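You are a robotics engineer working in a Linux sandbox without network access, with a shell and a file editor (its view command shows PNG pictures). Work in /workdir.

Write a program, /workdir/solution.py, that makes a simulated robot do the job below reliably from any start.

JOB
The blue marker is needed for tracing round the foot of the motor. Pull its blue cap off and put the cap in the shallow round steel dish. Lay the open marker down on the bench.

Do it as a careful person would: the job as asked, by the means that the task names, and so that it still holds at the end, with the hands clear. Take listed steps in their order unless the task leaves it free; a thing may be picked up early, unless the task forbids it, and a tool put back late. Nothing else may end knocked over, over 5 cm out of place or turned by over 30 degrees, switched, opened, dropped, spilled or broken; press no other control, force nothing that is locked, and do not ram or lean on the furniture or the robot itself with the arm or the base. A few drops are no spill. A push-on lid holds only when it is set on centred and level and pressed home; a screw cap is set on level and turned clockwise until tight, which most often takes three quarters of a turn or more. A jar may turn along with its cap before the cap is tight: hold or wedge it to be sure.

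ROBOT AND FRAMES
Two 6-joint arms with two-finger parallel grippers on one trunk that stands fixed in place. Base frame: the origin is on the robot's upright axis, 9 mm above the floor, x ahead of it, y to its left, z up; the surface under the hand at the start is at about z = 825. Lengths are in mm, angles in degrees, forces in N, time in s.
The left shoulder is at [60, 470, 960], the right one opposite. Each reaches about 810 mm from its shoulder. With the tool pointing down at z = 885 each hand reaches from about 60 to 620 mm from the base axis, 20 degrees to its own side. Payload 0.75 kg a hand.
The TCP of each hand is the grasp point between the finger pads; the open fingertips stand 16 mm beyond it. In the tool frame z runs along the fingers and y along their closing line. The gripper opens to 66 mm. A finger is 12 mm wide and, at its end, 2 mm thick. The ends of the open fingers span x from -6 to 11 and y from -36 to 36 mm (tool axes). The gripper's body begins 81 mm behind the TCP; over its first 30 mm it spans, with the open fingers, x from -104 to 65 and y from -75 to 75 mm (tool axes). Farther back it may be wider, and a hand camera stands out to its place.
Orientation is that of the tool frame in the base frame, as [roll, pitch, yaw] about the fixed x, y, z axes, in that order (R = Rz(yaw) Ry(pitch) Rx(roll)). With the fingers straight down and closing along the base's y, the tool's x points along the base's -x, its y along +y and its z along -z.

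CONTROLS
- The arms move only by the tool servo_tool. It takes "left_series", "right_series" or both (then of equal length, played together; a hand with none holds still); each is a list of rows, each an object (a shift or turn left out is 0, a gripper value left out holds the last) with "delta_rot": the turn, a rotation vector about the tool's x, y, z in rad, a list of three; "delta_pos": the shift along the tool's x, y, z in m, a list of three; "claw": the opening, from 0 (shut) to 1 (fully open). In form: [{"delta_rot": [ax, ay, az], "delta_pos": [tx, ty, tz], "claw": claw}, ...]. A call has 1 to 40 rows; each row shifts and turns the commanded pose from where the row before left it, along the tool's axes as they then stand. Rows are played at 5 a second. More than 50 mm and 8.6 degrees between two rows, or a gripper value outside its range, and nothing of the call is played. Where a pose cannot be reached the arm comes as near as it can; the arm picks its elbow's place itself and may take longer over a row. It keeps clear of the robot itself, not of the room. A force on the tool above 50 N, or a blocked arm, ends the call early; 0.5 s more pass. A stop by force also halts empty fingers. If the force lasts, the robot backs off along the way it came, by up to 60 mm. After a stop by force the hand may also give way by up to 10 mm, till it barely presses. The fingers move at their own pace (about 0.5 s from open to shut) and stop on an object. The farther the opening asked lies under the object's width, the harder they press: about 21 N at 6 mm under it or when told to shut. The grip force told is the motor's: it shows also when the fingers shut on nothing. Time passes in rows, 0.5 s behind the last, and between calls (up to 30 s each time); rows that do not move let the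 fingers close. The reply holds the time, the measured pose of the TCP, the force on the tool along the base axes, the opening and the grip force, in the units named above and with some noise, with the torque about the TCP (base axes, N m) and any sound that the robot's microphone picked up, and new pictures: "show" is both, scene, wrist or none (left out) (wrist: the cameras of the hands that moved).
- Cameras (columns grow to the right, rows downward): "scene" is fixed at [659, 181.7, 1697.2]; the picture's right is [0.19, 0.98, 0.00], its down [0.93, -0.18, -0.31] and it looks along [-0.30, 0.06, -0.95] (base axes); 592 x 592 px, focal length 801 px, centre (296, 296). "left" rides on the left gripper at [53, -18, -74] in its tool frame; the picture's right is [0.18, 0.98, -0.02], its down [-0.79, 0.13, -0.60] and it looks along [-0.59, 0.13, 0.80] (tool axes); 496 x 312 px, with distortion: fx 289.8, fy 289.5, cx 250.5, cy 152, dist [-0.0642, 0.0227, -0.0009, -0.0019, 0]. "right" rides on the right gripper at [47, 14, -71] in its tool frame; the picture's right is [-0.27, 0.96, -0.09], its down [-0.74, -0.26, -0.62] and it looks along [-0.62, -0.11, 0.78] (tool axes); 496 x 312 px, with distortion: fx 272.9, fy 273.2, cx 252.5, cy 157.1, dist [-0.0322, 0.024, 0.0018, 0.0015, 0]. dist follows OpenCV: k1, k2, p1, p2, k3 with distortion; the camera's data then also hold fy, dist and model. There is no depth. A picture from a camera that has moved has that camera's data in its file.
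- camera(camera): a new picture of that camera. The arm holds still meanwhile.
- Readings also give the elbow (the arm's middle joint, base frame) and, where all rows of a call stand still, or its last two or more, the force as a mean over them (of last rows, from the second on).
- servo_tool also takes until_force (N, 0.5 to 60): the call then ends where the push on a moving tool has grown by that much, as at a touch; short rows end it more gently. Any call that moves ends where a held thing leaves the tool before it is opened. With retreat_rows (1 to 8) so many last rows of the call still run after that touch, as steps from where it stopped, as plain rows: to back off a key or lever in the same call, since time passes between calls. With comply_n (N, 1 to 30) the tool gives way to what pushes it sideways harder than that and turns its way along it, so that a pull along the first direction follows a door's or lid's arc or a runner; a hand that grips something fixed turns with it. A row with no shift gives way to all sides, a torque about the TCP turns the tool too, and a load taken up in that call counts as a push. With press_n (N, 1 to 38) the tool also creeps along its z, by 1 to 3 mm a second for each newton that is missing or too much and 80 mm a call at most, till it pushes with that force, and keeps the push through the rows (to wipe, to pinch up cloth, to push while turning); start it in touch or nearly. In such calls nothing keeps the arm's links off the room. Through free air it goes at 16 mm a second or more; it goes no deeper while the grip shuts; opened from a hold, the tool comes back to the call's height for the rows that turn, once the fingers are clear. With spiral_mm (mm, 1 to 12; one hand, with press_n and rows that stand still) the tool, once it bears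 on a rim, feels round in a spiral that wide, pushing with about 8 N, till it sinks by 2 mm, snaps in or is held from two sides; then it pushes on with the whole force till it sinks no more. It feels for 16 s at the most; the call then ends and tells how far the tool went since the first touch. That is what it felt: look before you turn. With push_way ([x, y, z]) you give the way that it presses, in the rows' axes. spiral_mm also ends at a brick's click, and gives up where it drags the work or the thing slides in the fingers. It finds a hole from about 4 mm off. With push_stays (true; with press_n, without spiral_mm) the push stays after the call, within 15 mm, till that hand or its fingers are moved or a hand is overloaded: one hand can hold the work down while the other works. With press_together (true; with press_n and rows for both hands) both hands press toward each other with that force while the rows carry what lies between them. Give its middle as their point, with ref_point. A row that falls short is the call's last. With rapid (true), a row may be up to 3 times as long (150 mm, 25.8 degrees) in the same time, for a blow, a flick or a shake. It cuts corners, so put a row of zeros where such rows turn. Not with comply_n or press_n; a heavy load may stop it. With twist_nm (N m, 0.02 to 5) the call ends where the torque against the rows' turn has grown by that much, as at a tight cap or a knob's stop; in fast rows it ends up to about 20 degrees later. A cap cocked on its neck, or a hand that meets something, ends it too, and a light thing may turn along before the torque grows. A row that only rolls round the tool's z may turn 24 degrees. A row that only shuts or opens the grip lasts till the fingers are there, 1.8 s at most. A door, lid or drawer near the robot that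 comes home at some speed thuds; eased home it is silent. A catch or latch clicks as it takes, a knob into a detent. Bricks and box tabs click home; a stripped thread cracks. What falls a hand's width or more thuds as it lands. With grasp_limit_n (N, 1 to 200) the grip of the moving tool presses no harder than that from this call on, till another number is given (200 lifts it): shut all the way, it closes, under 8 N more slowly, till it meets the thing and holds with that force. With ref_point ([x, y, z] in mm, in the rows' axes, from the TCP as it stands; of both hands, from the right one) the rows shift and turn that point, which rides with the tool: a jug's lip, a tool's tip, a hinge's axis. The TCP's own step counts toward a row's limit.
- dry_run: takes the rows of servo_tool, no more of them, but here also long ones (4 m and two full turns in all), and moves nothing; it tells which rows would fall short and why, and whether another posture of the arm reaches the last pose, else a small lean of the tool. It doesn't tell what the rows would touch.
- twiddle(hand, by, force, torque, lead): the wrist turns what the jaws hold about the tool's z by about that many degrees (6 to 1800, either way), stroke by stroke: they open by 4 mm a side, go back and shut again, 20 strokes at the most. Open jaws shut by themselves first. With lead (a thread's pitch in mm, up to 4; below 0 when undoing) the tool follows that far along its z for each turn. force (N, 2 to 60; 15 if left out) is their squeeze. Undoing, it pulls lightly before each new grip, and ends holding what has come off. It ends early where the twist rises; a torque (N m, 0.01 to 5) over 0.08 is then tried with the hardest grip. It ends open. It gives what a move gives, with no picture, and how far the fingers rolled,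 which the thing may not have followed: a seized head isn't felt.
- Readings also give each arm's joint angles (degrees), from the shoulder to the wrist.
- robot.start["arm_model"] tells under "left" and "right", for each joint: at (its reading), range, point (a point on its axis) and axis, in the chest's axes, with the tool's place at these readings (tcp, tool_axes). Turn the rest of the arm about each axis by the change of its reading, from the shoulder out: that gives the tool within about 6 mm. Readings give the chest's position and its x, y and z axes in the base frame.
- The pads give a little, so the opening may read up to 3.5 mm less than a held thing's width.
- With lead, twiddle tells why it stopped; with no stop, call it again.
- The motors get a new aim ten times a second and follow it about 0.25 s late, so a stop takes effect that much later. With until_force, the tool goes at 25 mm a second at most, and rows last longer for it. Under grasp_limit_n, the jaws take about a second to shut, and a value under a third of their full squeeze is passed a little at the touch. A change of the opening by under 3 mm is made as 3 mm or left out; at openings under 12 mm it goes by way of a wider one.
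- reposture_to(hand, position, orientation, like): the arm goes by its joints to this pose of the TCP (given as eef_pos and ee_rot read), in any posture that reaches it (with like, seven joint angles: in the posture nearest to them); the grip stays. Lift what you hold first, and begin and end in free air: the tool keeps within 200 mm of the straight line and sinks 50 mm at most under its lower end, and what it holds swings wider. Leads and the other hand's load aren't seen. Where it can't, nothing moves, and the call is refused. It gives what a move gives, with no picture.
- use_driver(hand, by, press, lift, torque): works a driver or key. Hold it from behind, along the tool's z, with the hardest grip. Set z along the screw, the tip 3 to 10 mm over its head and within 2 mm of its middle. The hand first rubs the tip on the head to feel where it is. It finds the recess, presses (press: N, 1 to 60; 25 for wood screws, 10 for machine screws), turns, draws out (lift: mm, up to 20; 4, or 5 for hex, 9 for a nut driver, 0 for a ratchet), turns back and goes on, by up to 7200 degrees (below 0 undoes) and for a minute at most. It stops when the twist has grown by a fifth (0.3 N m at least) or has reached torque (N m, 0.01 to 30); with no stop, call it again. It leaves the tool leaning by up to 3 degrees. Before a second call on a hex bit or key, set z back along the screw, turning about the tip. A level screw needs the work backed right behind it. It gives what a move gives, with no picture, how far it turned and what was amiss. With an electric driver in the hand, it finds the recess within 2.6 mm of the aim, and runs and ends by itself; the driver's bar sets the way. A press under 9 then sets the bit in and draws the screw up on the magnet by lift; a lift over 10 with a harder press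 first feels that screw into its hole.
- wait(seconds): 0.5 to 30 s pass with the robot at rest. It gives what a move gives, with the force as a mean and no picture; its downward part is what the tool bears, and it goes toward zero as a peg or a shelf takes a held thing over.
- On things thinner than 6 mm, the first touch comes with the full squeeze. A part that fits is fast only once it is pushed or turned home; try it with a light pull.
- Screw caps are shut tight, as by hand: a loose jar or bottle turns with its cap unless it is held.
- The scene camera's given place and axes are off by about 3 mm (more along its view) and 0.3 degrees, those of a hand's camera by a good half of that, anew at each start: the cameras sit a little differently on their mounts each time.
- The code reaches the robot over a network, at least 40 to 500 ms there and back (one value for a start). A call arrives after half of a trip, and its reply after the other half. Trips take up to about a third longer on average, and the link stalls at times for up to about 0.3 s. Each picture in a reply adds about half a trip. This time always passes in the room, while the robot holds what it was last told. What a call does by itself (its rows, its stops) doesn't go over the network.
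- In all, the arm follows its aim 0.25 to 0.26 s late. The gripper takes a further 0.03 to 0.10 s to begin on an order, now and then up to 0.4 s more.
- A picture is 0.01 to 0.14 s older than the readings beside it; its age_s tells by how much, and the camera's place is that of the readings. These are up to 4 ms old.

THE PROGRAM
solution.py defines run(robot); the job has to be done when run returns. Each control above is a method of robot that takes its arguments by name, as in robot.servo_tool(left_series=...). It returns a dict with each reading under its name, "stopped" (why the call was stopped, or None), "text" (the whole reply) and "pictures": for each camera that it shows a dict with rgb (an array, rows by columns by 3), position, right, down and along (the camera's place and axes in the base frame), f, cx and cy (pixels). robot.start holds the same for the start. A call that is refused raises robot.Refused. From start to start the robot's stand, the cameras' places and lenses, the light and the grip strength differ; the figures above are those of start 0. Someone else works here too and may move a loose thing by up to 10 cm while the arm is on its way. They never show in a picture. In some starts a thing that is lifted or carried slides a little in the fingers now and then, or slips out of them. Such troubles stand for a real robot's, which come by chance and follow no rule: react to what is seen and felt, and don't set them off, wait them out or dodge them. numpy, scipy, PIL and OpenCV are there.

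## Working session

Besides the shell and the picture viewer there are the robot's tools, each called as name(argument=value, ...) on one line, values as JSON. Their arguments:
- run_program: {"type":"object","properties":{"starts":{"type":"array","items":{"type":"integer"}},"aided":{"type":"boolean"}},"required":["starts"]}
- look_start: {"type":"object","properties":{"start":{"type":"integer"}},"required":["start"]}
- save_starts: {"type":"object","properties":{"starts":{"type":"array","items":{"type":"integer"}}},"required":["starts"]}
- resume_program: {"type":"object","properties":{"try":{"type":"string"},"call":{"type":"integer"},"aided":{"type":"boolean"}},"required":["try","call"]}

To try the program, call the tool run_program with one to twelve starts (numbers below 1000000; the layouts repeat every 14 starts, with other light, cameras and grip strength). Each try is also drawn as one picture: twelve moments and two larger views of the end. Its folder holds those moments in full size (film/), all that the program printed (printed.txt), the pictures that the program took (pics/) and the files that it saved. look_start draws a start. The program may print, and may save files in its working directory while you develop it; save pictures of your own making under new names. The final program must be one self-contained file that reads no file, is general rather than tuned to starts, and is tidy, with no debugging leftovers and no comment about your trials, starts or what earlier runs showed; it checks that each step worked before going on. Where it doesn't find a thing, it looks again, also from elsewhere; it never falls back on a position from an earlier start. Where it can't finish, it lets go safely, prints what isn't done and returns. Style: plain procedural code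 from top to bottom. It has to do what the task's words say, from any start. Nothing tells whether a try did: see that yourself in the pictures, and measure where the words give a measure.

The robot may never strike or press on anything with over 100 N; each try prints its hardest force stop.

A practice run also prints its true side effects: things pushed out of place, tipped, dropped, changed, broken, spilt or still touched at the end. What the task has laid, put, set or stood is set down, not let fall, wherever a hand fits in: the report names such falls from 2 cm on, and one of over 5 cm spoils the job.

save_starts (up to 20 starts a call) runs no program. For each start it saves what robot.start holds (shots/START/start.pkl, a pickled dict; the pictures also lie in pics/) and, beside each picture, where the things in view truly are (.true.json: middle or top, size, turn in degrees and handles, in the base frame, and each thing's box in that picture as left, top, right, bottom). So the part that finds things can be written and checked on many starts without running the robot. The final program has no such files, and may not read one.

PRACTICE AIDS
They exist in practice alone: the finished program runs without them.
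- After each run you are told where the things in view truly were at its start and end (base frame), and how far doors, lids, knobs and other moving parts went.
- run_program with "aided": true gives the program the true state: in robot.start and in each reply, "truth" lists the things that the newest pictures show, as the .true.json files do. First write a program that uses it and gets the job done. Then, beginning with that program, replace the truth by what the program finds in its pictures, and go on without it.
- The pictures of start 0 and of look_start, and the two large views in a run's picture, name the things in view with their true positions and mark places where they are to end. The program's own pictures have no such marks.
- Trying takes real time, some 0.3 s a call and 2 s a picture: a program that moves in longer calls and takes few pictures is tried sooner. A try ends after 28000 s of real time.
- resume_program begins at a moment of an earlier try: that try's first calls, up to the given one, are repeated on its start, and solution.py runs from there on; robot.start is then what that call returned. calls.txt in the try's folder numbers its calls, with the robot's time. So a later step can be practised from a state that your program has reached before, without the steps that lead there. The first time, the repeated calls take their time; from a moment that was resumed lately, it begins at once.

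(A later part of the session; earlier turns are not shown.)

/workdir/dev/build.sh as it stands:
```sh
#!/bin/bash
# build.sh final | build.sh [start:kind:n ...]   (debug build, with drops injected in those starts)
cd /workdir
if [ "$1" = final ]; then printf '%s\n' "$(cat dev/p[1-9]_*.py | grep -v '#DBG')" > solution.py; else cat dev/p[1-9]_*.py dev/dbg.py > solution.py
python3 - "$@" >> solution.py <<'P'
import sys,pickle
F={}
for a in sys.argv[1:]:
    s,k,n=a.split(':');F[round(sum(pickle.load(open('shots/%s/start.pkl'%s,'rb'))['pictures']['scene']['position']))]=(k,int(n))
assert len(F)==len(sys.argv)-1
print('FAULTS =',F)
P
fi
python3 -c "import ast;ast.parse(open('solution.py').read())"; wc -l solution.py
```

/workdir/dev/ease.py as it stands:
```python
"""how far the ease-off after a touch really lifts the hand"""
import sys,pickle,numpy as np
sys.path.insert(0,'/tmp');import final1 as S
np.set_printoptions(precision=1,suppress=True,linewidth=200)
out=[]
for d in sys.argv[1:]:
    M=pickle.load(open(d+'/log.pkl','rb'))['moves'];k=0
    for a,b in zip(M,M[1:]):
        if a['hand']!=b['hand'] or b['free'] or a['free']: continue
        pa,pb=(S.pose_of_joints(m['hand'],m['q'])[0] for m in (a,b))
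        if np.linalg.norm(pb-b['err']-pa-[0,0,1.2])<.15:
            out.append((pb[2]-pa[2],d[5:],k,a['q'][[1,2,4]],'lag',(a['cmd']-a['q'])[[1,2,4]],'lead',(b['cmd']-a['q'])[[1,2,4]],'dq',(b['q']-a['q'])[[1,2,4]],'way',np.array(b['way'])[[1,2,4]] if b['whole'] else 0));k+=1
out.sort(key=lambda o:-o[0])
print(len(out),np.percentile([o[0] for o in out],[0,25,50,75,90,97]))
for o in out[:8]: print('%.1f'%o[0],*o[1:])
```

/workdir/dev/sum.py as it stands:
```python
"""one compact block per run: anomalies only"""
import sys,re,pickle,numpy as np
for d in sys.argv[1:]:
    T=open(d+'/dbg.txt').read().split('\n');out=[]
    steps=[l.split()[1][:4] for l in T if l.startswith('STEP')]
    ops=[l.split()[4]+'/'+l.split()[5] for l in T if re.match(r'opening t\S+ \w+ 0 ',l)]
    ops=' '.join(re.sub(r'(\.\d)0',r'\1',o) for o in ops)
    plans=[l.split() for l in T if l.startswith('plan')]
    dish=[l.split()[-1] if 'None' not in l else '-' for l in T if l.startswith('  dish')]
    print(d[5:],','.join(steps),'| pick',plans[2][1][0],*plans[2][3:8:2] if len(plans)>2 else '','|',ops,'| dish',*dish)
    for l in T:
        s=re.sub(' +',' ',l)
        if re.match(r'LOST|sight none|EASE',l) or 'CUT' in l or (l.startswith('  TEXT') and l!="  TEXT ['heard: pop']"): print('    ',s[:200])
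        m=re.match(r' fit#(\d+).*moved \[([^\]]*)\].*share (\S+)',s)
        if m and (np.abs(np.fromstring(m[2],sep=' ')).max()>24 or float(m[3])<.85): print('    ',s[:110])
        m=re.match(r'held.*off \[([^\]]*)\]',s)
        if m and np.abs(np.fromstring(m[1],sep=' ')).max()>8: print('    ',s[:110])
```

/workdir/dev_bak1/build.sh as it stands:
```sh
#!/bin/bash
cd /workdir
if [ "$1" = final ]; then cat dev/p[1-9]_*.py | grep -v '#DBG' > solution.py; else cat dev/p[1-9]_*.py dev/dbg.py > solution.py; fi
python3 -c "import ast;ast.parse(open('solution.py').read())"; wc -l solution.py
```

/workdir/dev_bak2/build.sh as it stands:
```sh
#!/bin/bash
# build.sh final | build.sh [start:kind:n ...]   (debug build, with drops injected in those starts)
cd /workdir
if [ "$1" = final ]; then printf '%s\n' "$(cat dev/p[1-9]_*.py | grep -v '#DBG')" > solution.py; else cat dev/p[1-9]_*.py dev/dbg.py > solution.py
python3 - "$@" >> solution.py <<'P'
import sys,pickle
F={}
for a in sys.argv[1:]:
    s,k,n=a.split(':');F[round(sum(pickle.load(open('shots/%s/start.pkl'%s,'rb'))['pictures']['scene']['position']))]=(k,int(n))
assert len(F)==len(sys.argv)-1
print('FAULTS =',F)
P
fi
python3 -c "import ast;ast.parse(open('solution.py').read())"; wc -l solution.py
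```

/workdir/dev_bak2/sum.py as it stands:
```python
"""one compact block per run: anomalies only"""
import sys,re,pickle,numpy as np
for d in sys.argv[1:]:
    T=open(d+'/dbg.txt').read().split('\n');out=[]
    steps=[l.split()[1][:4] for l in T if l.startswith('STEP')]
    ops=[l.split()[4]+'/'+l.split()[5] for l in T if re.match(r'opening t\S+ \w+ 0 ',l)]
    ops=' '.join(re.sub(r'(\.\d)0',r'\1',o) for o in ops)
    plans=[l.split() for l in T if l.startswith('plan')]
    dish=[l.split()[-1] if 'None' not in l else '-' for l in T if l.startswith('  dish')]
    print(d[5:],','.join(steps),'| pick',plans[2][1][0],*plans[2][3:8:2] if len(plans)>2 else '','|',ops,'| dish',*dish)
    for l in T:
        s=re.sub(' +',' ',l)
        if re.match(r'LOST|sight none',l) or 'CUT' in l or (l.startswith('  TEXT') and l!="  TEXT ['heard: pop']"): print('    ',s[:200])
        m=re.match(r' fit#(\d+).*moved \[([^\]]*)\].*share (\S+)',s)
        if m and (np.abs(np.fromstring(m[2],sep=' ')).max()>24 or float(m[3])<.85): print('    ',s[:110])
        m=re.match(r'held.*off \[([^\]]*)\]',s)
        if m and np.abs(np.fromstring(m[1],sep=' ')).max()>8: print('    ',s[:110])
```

```bash
cd /workdir; python3 dev/sum.py runs/031_*; python3 dev/ease.py runs/031_*; tail -32 runs/031_start1406/dbg.txt | cut -c1-200
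```

```text
031_start1406 pull,putt,layi | pick l 30 9 4 | 16.6/6.6 15.6/20.1 13.7/19.3 14.9/20.5 15.1/20.1 | dish 0.91 0.90 0.70 0.91
031_start2803 pull,putt,layi | pick l 30 0 0 | 16.6/3.9 15.7/26.0 15.0/26.2 16.3/26.1 15.4/26.3 | dish 0.76 0.74 - 0.73
031_start2804 pull,putt,layi | pick l 40 3 8 | 17.1/8.2 15.2/32.7 14.6/33.4 14.6/33.1 14.9/32.7 | dish 0.80 0.80 0.63 0.77
     EASE over 4.10
031_start2806 pull,putt,layi | pick l 32 6 8 | 16.0/7.6 15.4/33.6 12.8/32.7 13.6/33.4 15.0/32.8 | dish 0.84 0.83 0.65 0.84
     EASE over 4.70
031_start2809 pull,putt,layi | pick r 40 0 0 | 16.3/7.9 15.6/32.2 13.6/32.9 14.3/33.0 15.3/33.2 | dish 0.96 0.96 0.87 0.95
     EASE over 5.40
031_start2811 pull,putt,layi | pick l 30 0 0 | 16.1/8.1 15.4/29.2 14.0/28.1 15.2/29.1 15.4/28.6 | dish 0.85 0.86 - 0.86
     held left 0.51 off [4.3 5.2 8.2] lean 28.47
     EASE over 5.40
18 [0.1 0.4 1.3 3.  4.9 5.4]
5.4 031_start2809 0 [56.6 37.8 44.1] lag [ 0.7  0.6 -0.8] lead [-0.1 -1.8  0.8] dq [ 0.4 -1.8  1.5] way [ 0.6 -0.6  0.9]
5.4 031_start2811 2 [52.2 38.4 66. ] lag [ 0.7  0.9 -0.8] lead [-0.  -1.8  0.4] dq [ 0.3 -1.5  0.7] way [ 1. -1.  1.]
4.7 031_start2806 2 [53.9 38.1 58.7] lag [ 0.4 -1.2  0.6] lead [ 0.1 -2.8  1.4] dq [ 0.2 -1.3  1. ] way [ 0.8 -1.   1. ]
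4.1 031_start2804 2 [55.9 37.3 45.2] lag [ 0.4  0.5 -0.7] lead [-0.7 -0.5  0.1] dq [-0.1 -0.5  0.6] way [ 0.7 -0.8  1. ]
3.2 031_start2806 0 [53.8 38.2 58.2] lag [ 1.2 -0.7  0.3] lead [-0.2 -1.9  0.8] dq [ 0.2 -1.1  0.7] way [ 0.8 -1.   1. ]
2.3 031_start2803 1 [15.9 88.5 63.2] lag [-0.   0.8 -0.7] lead [-0.6 -0.9  0.5] dq [-0.  -0.4  0.6] way [ 0.3 -0.5  1. ]
2.3 031_start2803 2 [51.9 38.5 64. ] lag [-0.3  1.3 -0.8] lead [-0.4 -0.7  0.3] dq [ 0.1 -0.7  0.7] way [ 1. -1.  1.]
2.1 031_start1406 2 [53.4 38.2 58.9] lag [ 0.   0.7 -0.5] lead [-0.7 -0.4  0.1] dq [ 0.1 -0.6  0.7] way [ 0.9 -1.   1. ]
  fit#58 l cap [414.2 137.5 931.4] moved [ 8.2 -0.5  1.7] head -41.8 dip 3.6 share 1.00 tool [  6.4   5.3 165.3] [-98.   3.  20.]
STEP laying the open marker down
#59 t108 l [ 397.2   59.5 1062.6] err [1.4 0.  1.1] lag [-0.2 -0.1  0.1  0.3 -0.2 -0.4] F [ 2 -1  6] op 66.00 
#59 t108 r [ 428.7   -1.8 1041.9] err [ 0.5 -0.6 -2.2] lag [ 0.1  0.3 -1.  -0.1 -0.  -0. ] F [ -9 -11   2] op 13.70 
[array([-42,   4, 109, -95,  21,  26]), array([44, 17, 93, 79, 23, -3])]
  fit#60 l barrel [ 473.4   -8.3 1031.3] moved [-0.7 -5.1 -8.4] head -2.7 dip 1.8 share 0.96 tool [-44.6   7.2 100.5] [-91.   1.  42.]
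#61 t112 l [ 473.2   27.8 1047.3] err [-0.1 -0.3  0.5] lag [ 0.1 -0.1 -0.8 -0.6 -0.1  0.4] F [-13  12   0] op 49.90 
  fit#62 l barrel [ 475.2  -11.4 1032.2] moved [ 1.8 -3.   1. ] head -2.0 dip 1.7 share 0.93 tool [13.  -1.5 40.6] [-87.   1.  49.]
#63 t114 l [ 473.9   -2.6 1036.1] err [ 0.2 -0.9 -0.2] lag [ 0.  -0.2 -0.6 -1.2  0.3  1. ] F [-8 11  3] op 49.90 
  fit#64 l barrel [ 477.8   -9.7 1031.2] moved [ 2.6  1.6 -1. ] head -2.5 dip 3.7 share 0.97 tool [-4.3  1.7 11.2] [-87.  -3.  50.]
opening t117.0 left 0 15.10 20.10 [ 474.6   -3.7 1036.1] [-7.  8.  2.] None
held left 0.45 off [-1.1  2.2 -1.8] lean 29.80
opening t118.7 right 44 43.70 0.00 [ 429.4   -2.1 1040.2] [-10. -11.  -1.] None
#67 t121 r [ 419.6  -65.4 1068. ] err [-1.2  0.4  0.6] lag [-0.1 -1.6 -0.1 -0.3  0.1  0.4] F [12 11 -2] op 43.70 
#68 t125 r [ 270.  -400.  1109.7] err [ 1.1 -1.1  1.6] lag [ 1.  -0.6  0.2 -1.   0.1  1.1] F [8 4 6] op 65.80 
plan left lean 30 roll 12 skew 0 part 0.45 cost 6 room 17 over 0.0
plan left lean 30 roll 12 skew 0 part 0.45 cost 6 room 17 over 0.0
#69 t129 l [ 613.8  148.9 1019.7] err [-1.5 -0.9 -2.3] lag [ 0.1 -0.5 -0.3  0.3 -0.4  0.1] F [-28  18  -4] op 15.10 
#70 t131 l [644.  131.3 965.5] err [-0.2 -0.2 -1.6] lag [ 0.2 -0.7 -0.1 -0.  -0.3  0.2] F [-16  10   0] op 15.10 
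#71 t133 l [644.  131.3 935.5] err [-0.9  0.4 -2.1] lag [ 0.2 -2.6 -0.5 -0.   0.  -0. ] F [ 33 -23   2] op 15.10 
#72 t135 l [644.  131.3 929.4] err [-1.2  0.5 -0.5] lag [ 0.1 -1.9 -0.4  0.2 -0.1 -0.2] F [-13   9   1] op 15.10 
#73 t136 l [644.  131.3 923.4] err [-0.2  0.3  2.2] lag [ 0.1 -0.7  0.9  0.2 -1.  -0.3] F [ 4 -3  6] op 15.10 
#74 t138 l [644.  131.3 917.3] err [-0.3  0.6  2. ] lag [ 0.1 -2.2  0.9  0.2 -1.1 -0.1] F [ 2 -4  0] op 15.10 
#75 t140 l [644.  131.3 911.2] err [-0.1  0.7  4.4] lag [ 0.  -2.6  0.7  0.  -0.9  0.1] F [11 -8  0] op 15.10 
#76 t141 l [644.  131.3 905.1] err [ 1.3 -0.2 10.2] lag [ 0.1  0.   0.7 -0.6 -0.5  0.3] F [ 18 -12  16] op 15.40 
#77 t143 l [645.3 131.1 916.5] err [-0.4  0.   0.9] lag [ 0.1 -0.8  0.1 -0.4 -0.6  0.4] F [-28  20   0] op 15.10 
opening t144.5 left 29.44 29.80 0.90 [645.3 129.7 917. ] [ 21. -16.  10.] None
#79 t147 l [640.1 132.7 964.7] err [-1.  -0.3 -3.6] lag [ 0.1 -2.9 -0.5 -0.1 -0.1  0.4] F [-4  4 -9] op 29.30 
#80 t149 l [ 604.5  152.5 1024.7] err [1.  0.8 0.7] lag [-0.1 -2.3 -0.5 -0.1  0.7  0.2] F [ 27 -17   6] op 29.30 
#81 t152 l [ 553.3  184.5 1029.7] err [-0.7 -1.   1.6] lag [ 0.2 -0.6 -0.1 -0.2 -0.1  0.2] F [ 5 -4  5] op 66.00 
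  loose barrel [([645.0, 121.0, 900.0], 139, [0.98, 0.92])]
#83 t157 l [ 270.   400.  1109.7] err [ 1.2 -1.7  1.1] lag [ 0.5 -0.7  0.  -0.2  0.4  0.3] F [ 8 -4  7] op 66.00 
```

View /workdir/runs/031_start1406/film.png

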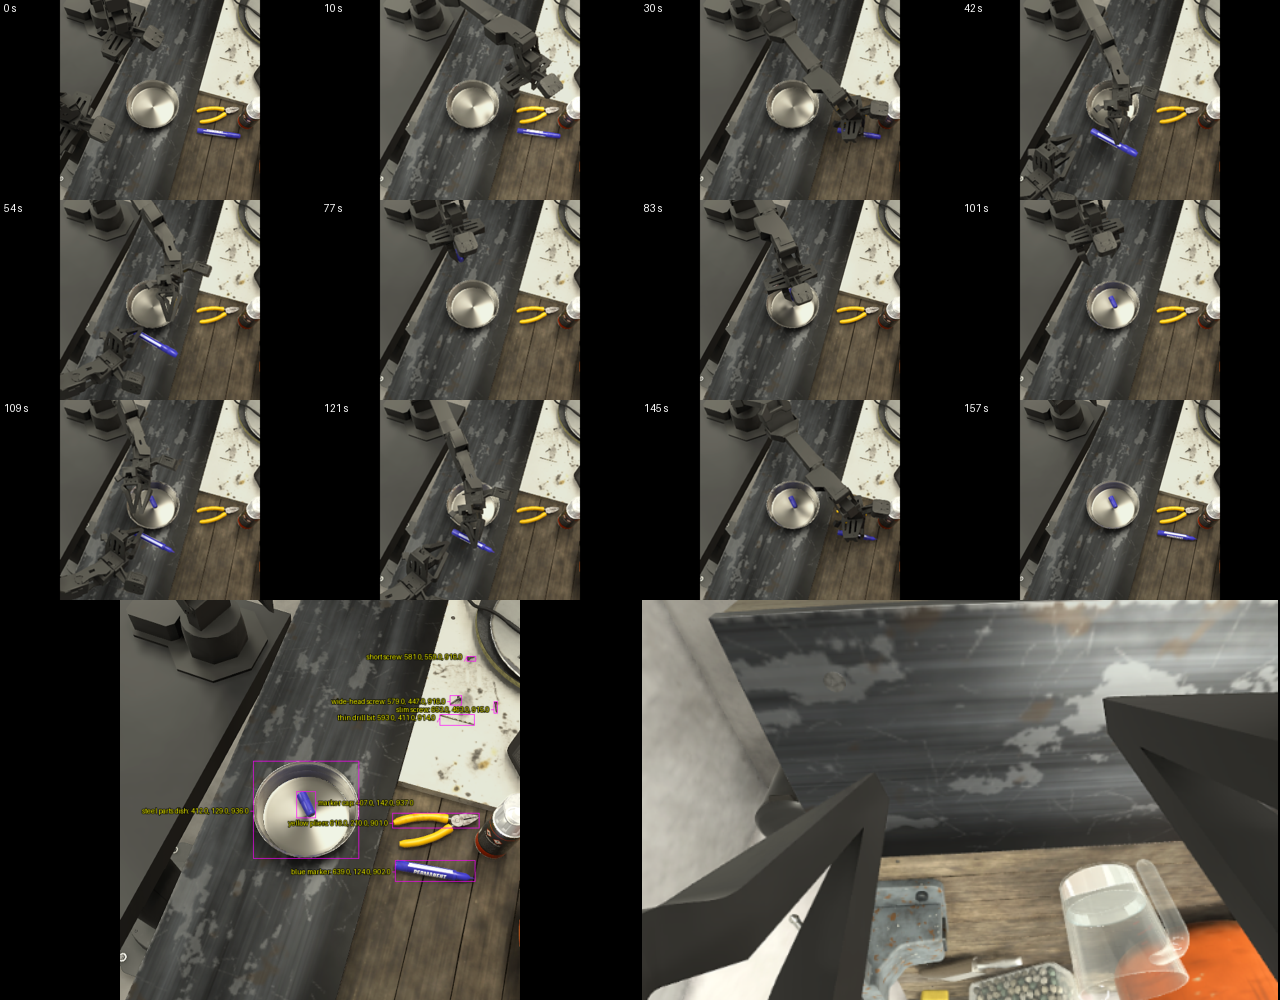

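```bash
cd /workdir; for s in 2804 2806 2809 2811; do echo == $s; grep -B4 -A5 EASE runs/031_start$s/dbg.txt | cut -c1-150; done
```

```text
== 2804
#75 t124 l [767.  370.7 917.1] err [-0.5 -2.4  0.1] lag [-0.  -0.5 -0.1  0.4 -0.2 -0.1] F [-34   6   0] op 14.90 
#76 t126 l [767.  370.7 910.7] err [ 0.2 -2.7  5.2] lag [ 0.1 -0.3  1.   0.4 -1.1 -0.3] F [19 -5 15] op 14.90 
#77 t127 l [767.  370.7 904.3] err [ 0.7 -2.8 11.5] lag [ 0.1  0.4  0.5  0.1 -0.7 -0. ] F [16 -6 16] op 14.90 
#78 t129 l [767.7 367.9 917. ] err [0.  0.3 2.9] lag [-0.2 -0.5  0.   0.2 -0.5 -0.1] F [-16   3   2] op 14.90 
EASE over 4.10
#79 t130 l [767.7 367.9 915.8] err [0.7 0.  0.8] lag [-0.2 -0.6  0.9  0.3 -0.8  0.1] F [ 7 -1  7] op 14.90 
opening t131.7 left 29.23 28.80 0.10 [768.5 362.5 916.5] [19. -5.  8.] None
#81 t134 l [762.6 363.4 969.5] err [-0.7  0.1 -1.6] lag [-0.3 -3.  -0.5  0.1 -0.3  0.1] F [ 0  0 -8] op 29.10 
#82 t136 l [ 722.4  369.5 1029.5] err [-0.6  0.4 -0.9] lag [-0.3 -2.5 -0.8  0.1  0.4  0.2] F [35 -6  6] op 29.10 
#83 t138 l [ 624.5  391.1 1034.5] err [ 1.2 -2.4 -1. ] lag [ 0.  -1.8 -0.9  0.1  0.9  0.3] F [22 -4  4] op 66.00 
== 2806
#72 t118 l [646.1 128.7 923.3] err [-1.7 -0.  -7.1] lag [-0.3 -0.5 -1.5  0.2  0.5  0.1] F [-11   9   0] op 15.00 
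#73 t120 l [646.1 128.7 917.2] err [-1.2 -0.3 -1.5] lag [-0.2 -1.7 -0.8 -0.1  0.   0.1] F [ 20 -14   2] op 15.00 
#74 t121 l [646.1 128.7 911.1] err [-0.5 -1.2  4.3] lag [ 0.   0.4 -1.2 -0.2  0.6 -0.1] F [-23  16   0] op 15.00 
#75 t122 l [645.6 127.5 916.6] err [ 0.5 -0.3  3.5] lag [-0.  -0.  -1.6  0.   0.4  0.3] F [-20  14   0] op 15.00 
EASE over 4.70
#76 t124 l [645.6 127.5 915.4] err [-0.6 -0.3  0.3] lag [-0.2 -2.4 -0.7  0.1  0.1  0.1] F [ 31 -22   0] op 15.00 
opening t125.1 left 29.41 29.00 0.00 [644.7 126.8 916.9] [ 23. -17.   0.] None
#78 t127 l [639.5 129.8 963.2] err [-2.2 -3.   7.9] lag [-0.2 -2.  -2.3 -0.1  0.9  0.3] F [-4  3 -9] op 29.00 
#79 t129 l [ 602.9  147.2 1023.2] err [-2.   1.4 -4.6] lag [-0.2 -2.  -1.1  0.1  0.7  0.1] F [ 26 -18   5] op 29.00 
#80 t132 l [ 562.1  179.6 1028.2] err [ 0.4 -2.2  2.3] lag [ 0.1  0.4 -2.   0.   0.9  0.2] F [-27  15 -13] op 66.00 
== 2809
#12 t17 r [ 769.  -394.1  906.2] err [ 0.2 -1.4  0. ] lag [ 0.1 -3.  -0.  -0.3 -0.6  0.2] F [29  3 -4] op 34.00 
#13 t19 r [ 769.  -394.1  899.7] err [0.5 0.6 4.3] lag [ 0.1 -2.7  0.2  0.  -0.7 -0.1] F [37  4  0] op 34.00 
#14 t20 r [ 769.  -394.1  893.3] err [1.7 0.7 9.4] lag [-0.1  0.7  0.6  0.1 -0.8 -0.1] F [-8  0 13] op 33.90 
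#15 t22 r [ 770.7 -393.4  903.9] err [ 1.1 -1.2  4.2] lag [ 0.  -0.5  0.  -0.3 -0.7  0.3] F [-8  0  2] op 34.00 
EASE over 5.40
#16 t23 r [ 770.7 -393.4  902.7] err [ 0.2 -1.4  0.4] lag [ 0.2 -2.8 -0.3 -0.1 -0.3  0.2] F [25  2 -4] op 34.00 
  fit#17 r marker [ 768.4 -395.6  889.7] moved [ 0.4 -1.4  0.6] head 5.4 dip -1.2 share 0.95 tool [10.7 -0.4  8.3] [-74.  -1.  68.]
opening t25.9 right 0 16.30 7.90 [ 771.  -394.8  903.1] [10. -0. -0.] None
#19 t27 r [ 771.  -394.8  895.1] err [0.7 0.1 7.1] lag [ 0.1  0.9 -0.2  0.  -0.4 -0.1] F [ 6  0 14] op 21.20 
opening t28.7 right 0 15.60 32.20 [ 771.9 -393.4  901.9] [ 7.  0. 12.] None
== 2811
#78 t124 l [648.3 184.5 919.1] err [ 1.2 -0.7  4. ] lag [-0.1 -3.1  0.9  0.7 -0.8 -0.6] F [ 32 -20   2] op 15.40 
#79 t125 l [648.3 184.5 913.2] err [ 2.  -1.1  9.9] lag [-0.1 -2.7  1.1  0.6 -0.9 -0.4] F [ 28 -17   5] op 15.40 
#80 t127 l [648.3 184.5 907.3] err [ 2.3 -1.2 15. ] lag [ 0.   0.7  0.9 -0.1 -0.8 -0.3] F [-4  0 15] op 15.40 
#81 t128 l [650.6 183.3 923.5] err [ 1.7 -1.2  4.2] lag [ 0.1 -0.3 -0.3  0.2 -0.3  0. ] F [ 7 -5  5] op 15.40 
EASE over 5.40
#82 t130 l [650.6 183.3 922.3] err [ 0.1 -0.6  1.1] lag [ 0.1 -3.   0.3  0.3 -0.6 -0. ] F [ 24 -14  -2] op 15.40 
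opening t131.0 left 29.79 29.20 0.10 [650.7 182.4 923.4] [ 32. -20.   2.] None
#84 t133 l [645.3 185.  970.9] err [1.5 0.4 8.1] lag [-0.1 -2.1 -1.8  0.2  0.8  0.2] F [-2  0 -7] op 29.20 
#85 t135 l [ 610.8  202.9 1030.9] err [-1.6  0.4 -4. ] lag [-0.  -2.4 -0.4  0.4  0.   0.1] F [ 5 -2 -5] op 29.20 
#86 t138 l [ 555.3  231.  1035.9] err [ 3.9 -0.9  4.6] lag [-0.  -2.4 -0.7  0.2  0.5 -0. ] F [11 -7 -2] op 66.00 
```

```bash
cd /workdir; bash dev/build.sh final; grep -n "dbg\|ALL\b\|DBG\|open(" solution.py; awk 'length>120' solution.py | wc -l; cp solution.py /tmp/final2.py; diff /tmp/final1.py solution.py; python3 -m pyflakes solution.py 2>&1 | head
```

```text
1015 solution.py
0
481a482,492
> def ease_off(world, hand):
>     """Take the pressure off what a hand touches; where that lifts the hand clear, bring it back down."""
>     touch = pose_of(world, hand)
>     for lift in (1.2, 0, -4, -8):
>         if not move(world, {hand: shifted(touch, lift * UP)}, pace=6, free=False):
>             return False
>         if pose_of(world, hand)[0][2] < touch[0][2] + 4:
>             return True
>     return False
> 
> 
491c502
<             return move(world, {hand: shifted(pose_of(world, hand), 1.2 * UP)}, free=False)
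---
>             return ease_off(world, hand)
python3.13: No module named pyflakes
```

run_program(starts=[4202,4203,4204,4205,4206,4207,4208,4209,4210,4211,4212,4213])

```text
start 4202: the program ran to its end; ended at 143 s after 88 calls; force stops 0; side effects: none; picture: runs/032_start4202/film.png
truly, at the start (base frame, mm): blue marker middle [620.0, -40.0, 790.0], turned 106.0 degrees; steel parts dish middle [433.0, -61.0, 819.0], turned -73.0 degrees; thin drill bit middle [573.0, 207.0, 801.0], turned 95.0 degrees; wide-head screw middle [559.0, 240.0, 803.0], turned 148.0 degrees; pliers handle middle [600.0, 4.0, 789.0], turned to 0.0 degrees (shut 0.0, open 32.0); yellow pliers middle [601.0, 29.0, 789.0], turned -144.0 degrees; short screw middle [557.0, 339.0, 802.0], turned -42.0 degrees; slim screw middle [625.0, 256.0, 802.0], turned -158.0 degrees; marker cap middle [666.0, -27.0, 790.0], turned 106.0 degrees; measuring jug middle [723.0, -292.0, 854.0], turned 120.0 degrees; spray can cap middle [715.0, 51.0, 892.0], turned -145.0 degrees; spray button middle [715.0, 51.0, 897.0], slid to -0.0 (shut 0.0, open 3.0); drill battery middle [711.0, 158.0, 835.0], turned -137.0 degrees; grey motor lead middle [670.0, 356.0, 905.0]; cutting oil can middle [715.0, 51.0, 835.0], turned -145.0 degrees; blue motor lead middle [691.0, 370.0, 909.0]
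truly, at the end (base frame, mm): blue marker middle [626.0, -32.0, 791.0], turned 115.0 degrees; wide-head screw middle [559.0, 240.0, 803.0], turned 148.0 degrees; marker cap middle [428.0, -74.0, 820.0], turned 138.0 degrees; thin drill bit middle [573.0, 207.0, 801.0], turned 95.0 degrees; steel parts dish middle [433.0, -61.0, 819.0], turned -73.0 degrees
truly, parts that move: pliers handle turns from 0 (shut) to 32 (open) degrees: 0 at the start, 0 to 0 on the way, 0 at the end; spray button slides from 0 (shut) to 3 (open) mm: -0 at the start, -0 to -0 on the way, -0 at the end; drill battery release key turns from 0 (shut) to 12 (open) degrees: -0 at the start, -0 to -0 on the way, -0 at the end; motor fan turns from 0 (shut) to 360 (open) degrees: -0 at the start, -0 to -0 on the way, -0 at the end; drill torque collar turns from 0 (shut) to 300 (open) degrees: 120 at the start, 120 to 120 on the way, 120 at the end; drill chuck turns from 0 (shut) to 1440 (open) degrees: 1172.4 at the start, 1172.4 to 1172.4 on the way, 1172.4 at the end; drill direction switch slides from -4 (shut) to 4 (open) mm: 3.8 at the start, 3.8 to 3.8 on the way, 3.8 at the end
Done.

start 4203: the program ran to its end; ended at 132 s after 81 calls; force stops 0; side effects: none; picture: runs/032_start4203/film.png
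truly, at the start (base frame, mm): blue marker middle [685.0, 274.0, 919.0], turned 105.0 degrees; steel parts dish middle [470.0, 249.0, 954.0], turned -99.0 degrees; yellow pliers middle [664.0, 353.0, 918.0], turned -145.0 degrees; pliers handle middle [663.0, 324.0, 918.0], turned to 0.0 degrees (shut 0.0, open 32.0); thin drill bit middle [635.0, 556.0, 931.0], turned 95.0 degrees; wide-head screw middle [620.0, 593.0, 934.0], turned 147.0 degrees; spray can cap middle [783.0, 351.0, 1035.0], turned 178.0 degrees; marker cap middle [738.0, 288.0, 919.0], turned 105.0 degrees; slim screw middle [694.0, 611.0, 932.0], turned -159.0 degrees; cutting oil can middle [783.0, 351.0, 971.0], turned 178.0 degrees; short screw middle [619.0, 706.0, 933.0], turned -42.0 degrees; drill battery middle [791.0, 498.0, 970.0], turned -138.0 degrees; drill battery release key middle [842.0, 459.0, 970.0], turned to -0.0 degrees (shut 0.0, open 12.0)
truly, at the end (base frame, mm): blue marker middle [688.0, 278.0, 920.0], turned 102.0 degrees; marker cap middle [454.0, 250.0, 955.0], turned 62.0 degrees; steel parts dish middle [470.0, 249.0, 954.0], turned -99.0 degrees; yellow pliers middle [664.0, 353.0, 918.0], turned -145.0 degrees; thin drill bit middle [635.0, 556.0, 931.0], turned 95.0 degrees; pliers handle middle [663.0, 324.0, 918.0], turned to 0.0 degrees (shut 0.0, open 32.0)
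truly, parts that move: pliers handle turns from 0 (shut) to 32 (open) degrees: 0 at the start, 0 to 0 on the way, 0 at the end; drill battery release key turns from 0 (shut) to 12 (open) degrees: -0 at the start, -0 to -0 on the way, -0 at the end; spray button slides from 0 (shut) to 3 (open) mm: -0 at the start, -0 to -0 on the way, -0 at the end; drill direction switch slides from -4 (shut) to 4 (open) mm: 4.3 at the start, 4.3 to 4.3 on the way, 4.3 at the end; drill torque collar turns from 0 (shut) to 300 (open) degrees: 120 at the start, 120 to 120 on the way, 120 at the end; vice jaw slides from 0 (shut) to 86 (open) mm: 0 at the start, 0 to 0 on the way, 0 at the end
Done.

start 4204: the program ran to its end; ended at 164 s after 82 calls; force stops 0; side effects: none; picture: runs/032_start4204/film.png
truly, at the start (base frame, mm): blue marker middle [754.0, 368.0, 900.0], turned 102.0 degrees; steel parts dish middle [528.0, 384.0, 932.0], turned -71.0 degrees
truly, at the end (base frame, mm): blue marker middle [760.0, 363.0, 900.0], turned 97.0 degrees; marker cap middle [522.0, 391.0, 933.0], turned 78.0 degrees; steel parts dish middle [528.0, 383.0, 932.0], turned -71.0 degrees
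truly, parts that move: pliers handle turns from 0 (shut) to 32 (open) degrees: 0 at the start, 0 to 0 on the way, 0 at the end; spray button slides from 0 (shut) to 3 (open) mm: -0 at the start, -0 to -0 on the way, -0 at the end; drill torque collar turns from 0 (shut) to 300 (open) degrees: 120 at the start, 120 to 120 on the way, 120 at the end; drill chuck turns from 0 (shut) to 1440 (open) degrees: 1172.4 at the start, 1172.4 to 1172.4 on the way, 1172.4 at the end; vice jaw slides from 0 (shut) to 84 (open) mm: -0 at the start, -0 to -0 on the way, -0 at the end
Done.

start 4205: the program ran to its end; ended at 136 s after 84 calls; force stops 0; side effects: none; picture: runs/032_start4205/film.png
truly, at the start (base frame, mm): blue marker middle [624.0, -44.0, 791.0], turned 95.0 degrees; steel parts dish middle [427.0, -36.0, 819.0], turned -107.0 degrees; measuring jug middle [590.0, -324.0, 848.0], turned 164.0 degrees; yellow pliers middle [619.0, 28.0, 790.0], turned -156.0 degrees; pliers handle middle [613.0, 3.0, 790.0], turned to 0.0 degrees (shut 0.0, open 32.0); thin drill bit middle [626.0, 208.0, 802.0], turned 84.0 degrees; wide-head screw middle [619.0, 242.0, 804.0], turned 137.0 degrees; spray can cap middle [726.0, 21.0, 893.0], turned -166.0 degrees; spray button middle [726.0, 21.0, 898.0], slid to -0.0 (shut 0.0, open 3.0); marker cap middle [672.0, -40.0, 791.0], turned 95.0 degrees; slim screw middle [686.0, 245.0, 803.0], turned -170.0 degrees; cutting oil can middle [726.0, 21.0, 836.0], turned -166.0 degrees; short screw middle [636.0, 340.0, 803.0], turned -53.0 degrees; drill battery middle [752.0, 132.0, 836.0], turned -149.0 degrees
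truly, at the end (base frame, mm): blue marker middle [627.0, -43.0, 792.0], turned 102.0 degrees; measuring jug middle [590.0, -324.0, 848.0], turned 164.0 degrees; wide-head screw middle [619.0, 242.0, 804.0], turned 137.0 degrees; marker cap middle [421.0, -35.0, 821.0], turned 140.0 degrees; steel parts dish middle [424.0, -32.0, 819.0], turned -108.0 degrees
truly, parts that move: pliers handle turns from 0 (shut) to 32 (open) degrees: 0 at the start, 0 to 0 on the way, 0 at the end; spray button slides from 0 (shut) to 3 (open) mm: -0 at the start, -0 to -0 on the way, -0 at the end; drill battery release key turns from 0 (shut) to 12 (open) degrees: -0 at the start, -0 to -0 on the way, -0 at the end; drill trigger slides from 0 (shut) to 8 (open) mm: -0 at the start, -0 to -0 on the way, -0 at the end; drill torque collar turns from 0 (shut) to 300 (open) degrees: 120 at the start, 120 to 120 on the way, 120 at the end
Done.

start 4206: the program ran to its end; ended at 141 s after 83 calls; force stops 0; side effects: none; picture: runs/032_start4206/film.png
truly, at the start (base frame, mm): blue marker middle [635.0, 132.0, 902.0], turned 104.0 degrees; steel parts dish middle [411.0, 131.0, 936.0], turned -84.0 degrees; yellow pliers middle [616.0, 210.0, 901.0], turned -147.0 degrees; thin drill bit middle [593.0, 411.0, 914.0], turned 93.0 degrees; pliers handle middle [615.0, 182.0, 901.0], turned to 0.0 degrees (shut 0.0, open 32.0); wide-head screw middle [579.0, 447.0, 916.0], turned 146.0 degrees; spray can cap middle [714.0, 209.0, 1016.0], turned -166.0 degrees; spray button middle [714.0, 209.0, 1022.0], slid to -0.0 (shut 0.0, open 3.0); measuring jug middle [671.0, -168.0, 970.0], turned 170.0 degrees; slim screw middle [653.0, 463.0,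 915.0], turned -161.0 degrees; cutting oil can middle [714.0, 209.0, 953.0], turned -166.0 degrees; marker cap middle [688.0, 144.0, 902.0], turned 104.0 degrees
truly, at the end (base frame, mm): blue marker middle [639.0, 133.0, 902.0], turned 100.0 degrees; marker cap middle [408.0, 132.0, 937.0], turned 43.0 degrees; steel parts dish middle [411.0, 131.0, 936.0], turned -84.0 degrees; yellow pliers middle [616.0, 210.0, 901.0], turned -147.0 degrees
truly, parts that move: pliers handle turns from 0 (shut) to 32 (open) degrees: 0 at the start, 0 to 0 on the way, 0 at the end; spray button slides from 0 (shut) to 3 (open) mm: -0 at the start, -0 to -0 on the way, -0 at the end; drill chuck turns from 0 (shut) to 1440 (open) degrees: 1172.4 at the start, 1172.4 to 1172.4 on the way, 1172.4 at the end
Done.

start 4207: the program ran to its end; ended at 172 s after 86 calls; force stops 0; side effects: none; picture: runs/032_start4207/film.png
truly, at the start (base frame, mm): blue marker middle [607.0, -36.0, 803.0], turned 104.0 degrees; steel parts dish middle [410.0, -65.0, 832.0], turned -91.0 degrees; measuring jug middle [627.0, -373.0, 865.0], turned 164.0 degrees; thin drill bit middle [567.0, 212.0, 814.0], turned 94.0 degrees; wide-head screw middle [554.0, 244.0, 815.0], turned 146.0 degrees; yellow pliers middle [590.0, 34.0, 802.0], turned -146.0 degrees; pliers handle middle [588.0, 8.0, 802.0], turned to 0.0 degrees (shut 0.0, open 32.0); short screw middle [554.0, 343.0, 815.0], turned -43.0 degrees; slim screw middle [619.0, 259.0, 814.0], turned -160.0 degrees; spray can cap middle [705.0, 52.0, 904.0], turned -151.0 degrees; spray button middle [705.0, 52.0, 910.0], slid to -0.0 (shut 0.0, open 3.0); marker cap middle [654.0, -24.0, 803.0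], turned 104.0 degrees; drill battery middle [703.0, 159.0, 847.0], turned -139.0 degrees; cutting oil can middle [705.0, 52.0, 848.0], turned -151.0 degrees; grey motor lead middle [667.0, 358.0, 918.0]; taped splice middle [603.0, 397.0, 854.0], turned 153.0 degrees
truly, at the end (base frame, mm): blue marker middle [611.0, -37.0, 803.0], turned 108.0 degrees; short screw middle [554.0, 343.0, 815.0], turned -43.0 degrees; wide-head screw middle [554.0, 244.0, 815.0], turned 146.0 degrees; measuring jug middle [627.0, -373.0, 865.0], turned 164.0 degrees; thin drill bit middle [567.0, 212.0, 814.0], turned 94.0 degrees; marker cap middle [403.0, -61.0, 833.0], turned 141.0 degrees; steel parts dish middle [410.0, -65.0, 832.0], turned -91.0 degrees; slim screw middle [619.0, 259.0, 814.0], turned -160.0 degrees
truly, parts that move: pliers handle turns from 0 (shut) to 32 (open) degrees: 0 at the start, 0 to 0 on the way, 0 at the end; spray button slides from 0 (shut) to 3 (open) mm: -0 at the start, -0 to -0 on the way, -0 at the end; drill battery release key turns from 0 (shut) to 12 (open) degrees: -0 at the start, -0 to -0 on the way, -0 at the end; drill trigger slides from 0 (shut) to 7 (open) mm: -0 at the start, -0 to -0 on the way, -0 at the end; black turntable top turns from 0 (shut) to 360 (open) degrees: -0 at the start, -0 to -0 on the way, -0 at the end
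Done.

start 4208: the program ran to its end; ended at 110 s after 65 calls; force stops 0; side effects: none; picture: runs/032_start4208/film.png
truly, at the start (base frame, mm): blue marker middle [600.0, -6.0, 801.0], turned 98.0 degrees; steel parts dish middle [399.0, 21.0, 829.0], turned -93.0 degrees; measuring jug middle [596.0, -253.0, 858.0], turned 165.0 degrees; yellow pliers middle [590.0, 65.0, 800.0], turned -152.0 degrees; pliers handle middle [586.0, 40.0, 800.0], turned to 0.0 degrees (shut 0.0, open 32.0); thin drill bit middle [585.0, 244.0, 811.0], turned 88.0 degrees; wide-head screw middle [576.0, 277.0, 813.0], turned 141.0 degrees; marker cap middle [647.0, 1.0, 801.0], turned 98.0 degrees; spray can cap middle [713.0, 52.0, 902.0], turned 131.0 degrees; slim screw middle [642.0, 285.0, 812.0], turned -166.0 degrees; cutting oil can middle [713.0, 52.0, 846.0], turned 131.0 degrees; drill battery middle [715.0, 177.0, 845.0], turned -145.0 degrees
truly, at the end (base frame, mm): blue marker middle [611.0, -6.0, 801.0], turned 109.0 degrees; wide-head screw middle [576.0, 277.0, 813.0], turned 141.0 degrees; measuring jug middle [596.0, -253.0, 858.0], turned 165.0 degrees; thin drill bit middle [585.0, 244.0, 811.0], turned 88.0 degrees; marker cap middle [403.0, 22.0, 830.0], turned -149.0 degrees; steel parts dish middle [399.0, 21.0, 829.0], turned -93.0 degrees
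truly, parts that move: pliers handle turns from 0 (shut) to 32 (open) degrees: 0 at the start, 0 to 0 on the way, 0 at the end; spray button slides from 0 (shut) to 3 (open) mm: -0 at the start, -0 to -0 on the way, -0 at the end; drill battery release key turns from 0 (shut) to 12 (open) degrees: -0 at the start, -0 to -0 on the way, -0 at the end; drill trigger slides from 0 (shut) to 7 (open) mm: -0 at the start, -0 to -0 on the way, -0 at the end; drill torque collar turns from 0 (shut) to 300 (open) degrees: 120 at the start, 120 to 120 on the way, 120 at the end; drill chuck turns from 0 (shut) to 1440 (open) degrees: 1172.4 at the start, 1172.4 to 1172.4 on the way, 1172.4 at the end; drill direction switch slides from -4 (shut) to 4 (open) mm: 3.7 at the start, 3.7 to 3.7 on the way, 3.7 at the end
Done.

start 4209: the program ran to its end; ended at 143 s after 82 calls; force stops 0; side effects: none; picture: runs/032_start4209/film.png
truly, at the start (base frame, mm): blue marker middle [752.0, -392.0, 896.0], turned 100.0 degrees; steel parts dish middle [539.0, -397.0, 928.0], turned -101.0 degrees; pliers handle middle [734.0, -340.0, 894.0], turned to 0.0 degrees (shut 0.0, open 32.0); motor cord middle [737.0, 412.0, 915.0]; yellow pliers middle [738.0, -313.0, 894.0], turned -150.0 degrees; motor plug middle [707.0, 743.0, 925.0], turned -81.0 degrees; marker cap middle [805.0, -383.0, 896.0], turned 100.0 degrees; measuring jug middle [727.0, -719.0, 968.0], turned 165.0 degrees
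truly, at the end (base frame, mm): blue marker middle [756.0, -387.0, 896.0], turned 102.0 degrees; marker cap middle [532.0, -404.0, 930.0], turned 102.0 degrees; steel parts dish middle [539.0, -396.0, 928.0], turned -101.0 degrees
truly, parts that move: pliers handle turns from 0 (shut) to 32 (open) degrees: 0 at the start, 0 to 0 on the way, 0 at the end; spray button slides from 0 (shut) to 3 (open) mm: -0 at the start, -0 to -0 on the way, -0 at the end; drill trigger slides from 0 (shut) to 8 (open) mm: -0 at the start, -0 to -0 on the way, -0 at the end; drill torque collar turns from 0 (shut) to 300 (open) degrees: 120 at the start, 120 to 120 on the way, 120 at the end; drill chuck turns from 0 (shut) to 1440 (open) degrees: 1172.4 at the start, 1172.4 to 1172.4 on the way, 1172.4 at the end; motor fan turns from 0 (shut) to 360 (open) degrees: 0 at the start, 0 to 0 on the way, 0 at the end; black turntable top turns from 0 (shut) to 360 (open) degrees: -0 at the start, -0 to -0 on the way, -0 at the end; drill direction switch slides from -4 (shut) to 4 (open) mm: 4.2 at the start, 4.2 to 4.2 on the way, 4.2 at the end
Done.

start 4210: the program ran to its end; ended at 141 s after 81 calls; force stops 0; side effects: none; picture: runs/032_start4210/film.png
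truly, at the start (base frame, mm): blue marker middle [593.0, 26.0, 799.0], turned 101.0 degrees; steel parts dish middle [397.0, 12.0, 829.0], turned -74.0 degrees; measuring jug middle [613.0, -249.0, 859.0], turned 124.0 degrees; yellow pliers middle [579.0, 97.0, 798.0], turned -149.0 degrees; pliers handle middle [576.0, 71.0, 799.0], turned to 0.0 degrees (shut 0.0, open 32.0); thin drill bit middle [566.0, 279.0, 810.0], turned 91.0 degrees; wide-head screw middle [555.0, 312.0, 812.0], turned 143.0 degrees; marker cap middle [640.0, 35.0, 799.0], turned 101.0 degrees; spray can cap middle [697.0, 82.0, 902.0], turned -161.0 degrees; spray button middle [697.0, 82.0, 908.0], slid to -0.0 (shut 0.0, open 3.0); slim screw middle [622.0, 324.0, 811.0], turned -163.0 degrees; cutting oil can middle [697.0, 82.0, 845.0], turned -161.0 degrees; drill battery middle [701.0, 217.0, 844.0], turned -142.0 degrees
truly, at the end (base frame, mm): blue marker middle [601.0, 19.0, 800.0], turned 91.0 degrees; thin drill bit middle [566.0, 279.0, 810.0], turned 91.0 degrees; measuring jug middle [613.0, -249.0, 859.0], turned 124.0 degrees; marker cap middle [390.0, 17.0, 830.0], turned 38.0 degrees; steel parts dish middle [397.0, 12.0, 829.0], turned -74.0 degrees
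truly, parts that move: pliers handle turns from 0 (shut) to 32 (open) degrees: 0 at the start, 0 to 0 on the way, 0 at the end; spray button slides from 0 (shut) to 3 (open) mm: -0 at the start, -0 to -0 on the way, -0 at the end; drill trigger slides from 0 (shut) to 8 (open) mm: -0 at the start, -0 to -0 on the way, -0 at the end; drill torque collar turns from 0 (shut) to 300 (open) degrees: 120 at the start, 120 to 120 on the way, 120 at the end; drill chuck turns from 0 (shut) to 1440 (open) degrees: 1172.4 at the start, 1172.4 to 1172.4 on the way, 1172.4 at the end
Done.

start 4211: the program ran to its end; ended at 132 s after 82 calls; force stops 0; side effects: none; picture: runs/032_start4211/film.png
truly, at the start (base frame, mm): blue marker middle [635.0, 185.0, 911.0], turned 99.0 degrees; steel parts dish middle [407.0, 202.0, 943.0], turned -104.0 degrees; yellow pliers middle [622.0, 266.0, 910.0], turned -151.0 degrees; pliers handle middle [618.0, 237.0, 910.0], turned to 0.0 degrees (shut 0.0, open 32.0); thin drill bit middle [614.0, 470.0, 924.0], turned 89.0 degrees; wide-head screw middle [602.0, 508.0, 926.0], turned 141.0 degrees; spray can cap middle [729.0, 259.0, 1027.0], turned -156.0 degrees; spray button middle [729.0, 259.0, 1033.0], slid to -0.0 (shut 0.0, open 3.0); marker cap middle [688.0, 194.0, 912.0], turned 99.0 degrees; cutting oil can middle [729.0, 259.0, 963.0], turned -156.0 degrees; slim screw middle [678.0, 518.0, 924.0], turned -165.0 degrees; drill battery middle [763.0, 396.0, 962.0], turned -144.0 degrees
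truly, at the end (base frame, mm): blue marker middle [643.0, 178.0, 911.0], turned 95.0 degrees; marker cap middle [407.0, 207.0, 945.0], turned 50.0 degrees; steel parts dish middle [408.0, 201.0, 943.0], turned -104.0 degrees; yellow pliers middle [622.0, 266.0, 910.0], turned -151.0 degrees; pliers handle middle [618.0, 237.0, 910.0], turned to 0.0 degrees (shut 0.0, open 32.0)
truly, parts that move: pliers handle turns from 0 (shut) to 32 (open) degrees: 0 at the start, 0 to 0 on the way, 0 at the end; spray button slides from 0 (shut) to 3 (open) mm: -0 at the start, -0 to -0 on the way, -0 at the end; drill trigger slides from 0 (shut) to 9 (open) mm: -0 at the start, -0 to -0 on the way, -0 at the end; drill torque collar turns from 0 (shut) to 300 (open) degrees: 120 at the start, 120 to 120 on the way, 120 at the end; drill chuck turns from 0 (shut) to 1440 (open) degrees: 1172.4 at the start, 1172.4 to 1172.4 on the way, 1172.4 at the end; vice jaw slides from 0 (shut) to 85 (open) mm: -0 at the start, -0 to -0 on the way, -0 at the end
Done.

start 4212: the program ran to its end; ended at 161 s after 83 calls; force stops 0; side effects: none; picture: runs/032_start4212/film.png
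truly, at the start (base frame, mm): blue marker middle [616.0, 41.0, 790.0], turned 105.0 degrees; steel parts dish middle [423.0, 15.0, 819.0], turned -82.0 degrees; thin drill bit middle [572.0, 288.0, 801.0], turned 95.0 degrees; wide-head screw middle [559.0, 320.0, 803.0], turned 147.0 degrees; yellow pliers middle [598.0, 109.0, 789.0], turned -145.0 degrees; pliers handle middle [597.0, 85.0, 789.0], turned to 0.0 degrees (shut 0.0, open 32.0); slim screw middle [625.0, 336.0, 801.0], turned -159.0 degrees; spray can cap middle [712.0, 102.0, 892.0], turned -148.0 degrees; spray button middle [712.0, 102.0, 897.0], slid to -0.0 (shut 0.0, open 3.0); measuring jug middle [729.0, -217.0, 853.0], turned 161.0 degrees; drill battery middle [710.0, 237.0, 835.0], turned -138.0 degrees; marker cap middle [663.0, 53.0, 790.0], turned 105.0 degrees; cutting oil can middle [712.0, 102.0, 835.0], turned -148.0 degrees; grey motor lead middle [671.0, 435.0, 905.0]; taped splice middle [607.0, 474.0, 841.0], turned 153.0 degrees; blue motor lead middle [692.0, 449.0, 908.0]
truly, at the end (base frame, mm): blue marker middle [624.0, 32.0, 790.0], turned 97.0 degrees; wide-head screw middle [559.0, 320.0, 803.0], turned 147.0 degrees; thin drill bit middle [572.0, 288.0, 801.0], turned 95.0 degrees; slim screw middle [625.0, 336.0, 801.0], turned -159.0 degrees; marker cap middle [421.0, 19.0, 820.0], turned 37.0 degrees
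truly, parts that move: pliers handle turns from 0 (shut) to 32 (open) degrees: 0 at the start, 0 to 0 on the way, 0 at the end; spray button slides from 0 (shut) to 3 (open) mm: -0 at the start, -0 to -0 on the way, -0 at the end; drill torque collar turns from 0 (shut) to 300 (open) degrees: 120 at the start, 120 to 120 on the way, 120 at the end; drill battery release key turns from 0 (shut) to 12 (open) degrees: -0 at the start, -0 to -0 on the way, -0 at the end; drill chuck turns from 0 (shut) to 1440 (open) degrees: 1172.4 at the start, 1172.4 to 1172.4 on the way, 1172.4 at the end
Done.

start 4213: the program ran to its end; ended at 154 s after 82 calls; force stops 0; side effects: none; picture: runs/032_start4213/film.png
truly, at the start (base frame, mm): blue marker middle [600.0, 54.0, 804.0], turned 105.0 degrees; steel parts dish middle [406.0, 20.0, 832.0], turned -80.0 degrees; yellow pliers middle [582.0, 123.0, 803.0], turned -145.0 degrees; thin drill bit middle [557.0, 301.0, 815.0], turned 95.0 degrees; pliers handle middle [581.0, 97.0, 803.0], turned to 0.0 degrees (shut 0.0, open 32.0); wide-head screw middle [544.0, 334.0, 816.0], turned 147.0 degrees; spray can cap middle [669.0, 124.0, 905.0], turned -164.0 degrees; spray button middle [669.0, 124.0, 911.0], slid to -0.0 (shut 0.0, open 3.0); cutting oil can middle [669.0, 124.0, 849.0], turned -164.0 degrees; slim screw middle [610.0, 349.0, 815.0], turned -159.0 degrees; marker cap middle [647.0, 66.0, 804.0], turned 105.0 degrees; short screw middle [544.0, 433.0, 816.0], turned -43.0 degrees; drill battery middle [694.0, 249.0, 848.0], turned -138.0 degrees
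truly, at the end (base frame, mm): blue marker middle [604.0, 46.0, 804.0], turned 93.0 degrees; short screw middle [544.0, 433.0, 816.0], turned -43.0 degrees; wide-head screw middle [544.0, 334.0, 816.0], turned 147.0 degrees; thin drill bit middle [557.0, 301.0, 815.0], turned 95.0 degrees; slim screw middle [610.0, 349.0, 815.0], turned -159.0 degrees; marker cap middle [404.0, 25.0, 833.0], turned 36.0 degrees; measuring jug middle [659.0, -265.0, 865.0], turned 153.0 degrees; steel parts dish middle [400.0, 17.0, 832.0], turned -80.0 degrees
truly, parts that move: pliers handle turns from 0 (shut) to 32 (open) degrees: 0 at the start, 0 to 0 on the way, 0 at the end; spray button slides from 0 (shut) to 3 (open) mm: -0 at the start, -0 to -0 on the way, -0 at the end; drill trigger slides from 0 (shut) to 7 (open) mm: -0 at the start, -0 to -0 on the way, -0 at the end; drill direction switch slides from -4 (shut) to 4 (open) mm: 3.7 at the start, 3.7 to 3.7 on the way, 3.7 at the end; drill battery release key turns from 0 (shut) to 12 (open) degrees: -0 at the start, -0 to -0 on the way, -0 at the end; drill torque collar turns from 0 (shut) to 300 (open) degrees: 120 at the start, 120 to 120 on the way, 120 at the end
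Done.
```

```bash
cd /workdir; python3 - <<'E'
from PIL import Image, ImageDraw
import glob
ds=sorted(glob.glob('runs/032_*'))
W=400
im=Image.new('RGB',(4*W,3*W))
for i,d in enumerate(ds):
    f=Image.open(d+'/film.png').convert('RGB').crop((120,600,520,1000))
    ImageDraw.Draw(f).text((4,4),d[-4:],fill=(255,255,255))
    im.paste(f,(i%4*W,i//4*W))
im.save('view/ends032.png')
E
cat runs/032_*/printed.txt; for d in runs/032_*; do cmp $d/solution.py solution.py; done
```

```text
Done.
Done.
Done.
Done.
Done.
Done.
Done.
Done.
Done.
Done.
Done.
Done.
```

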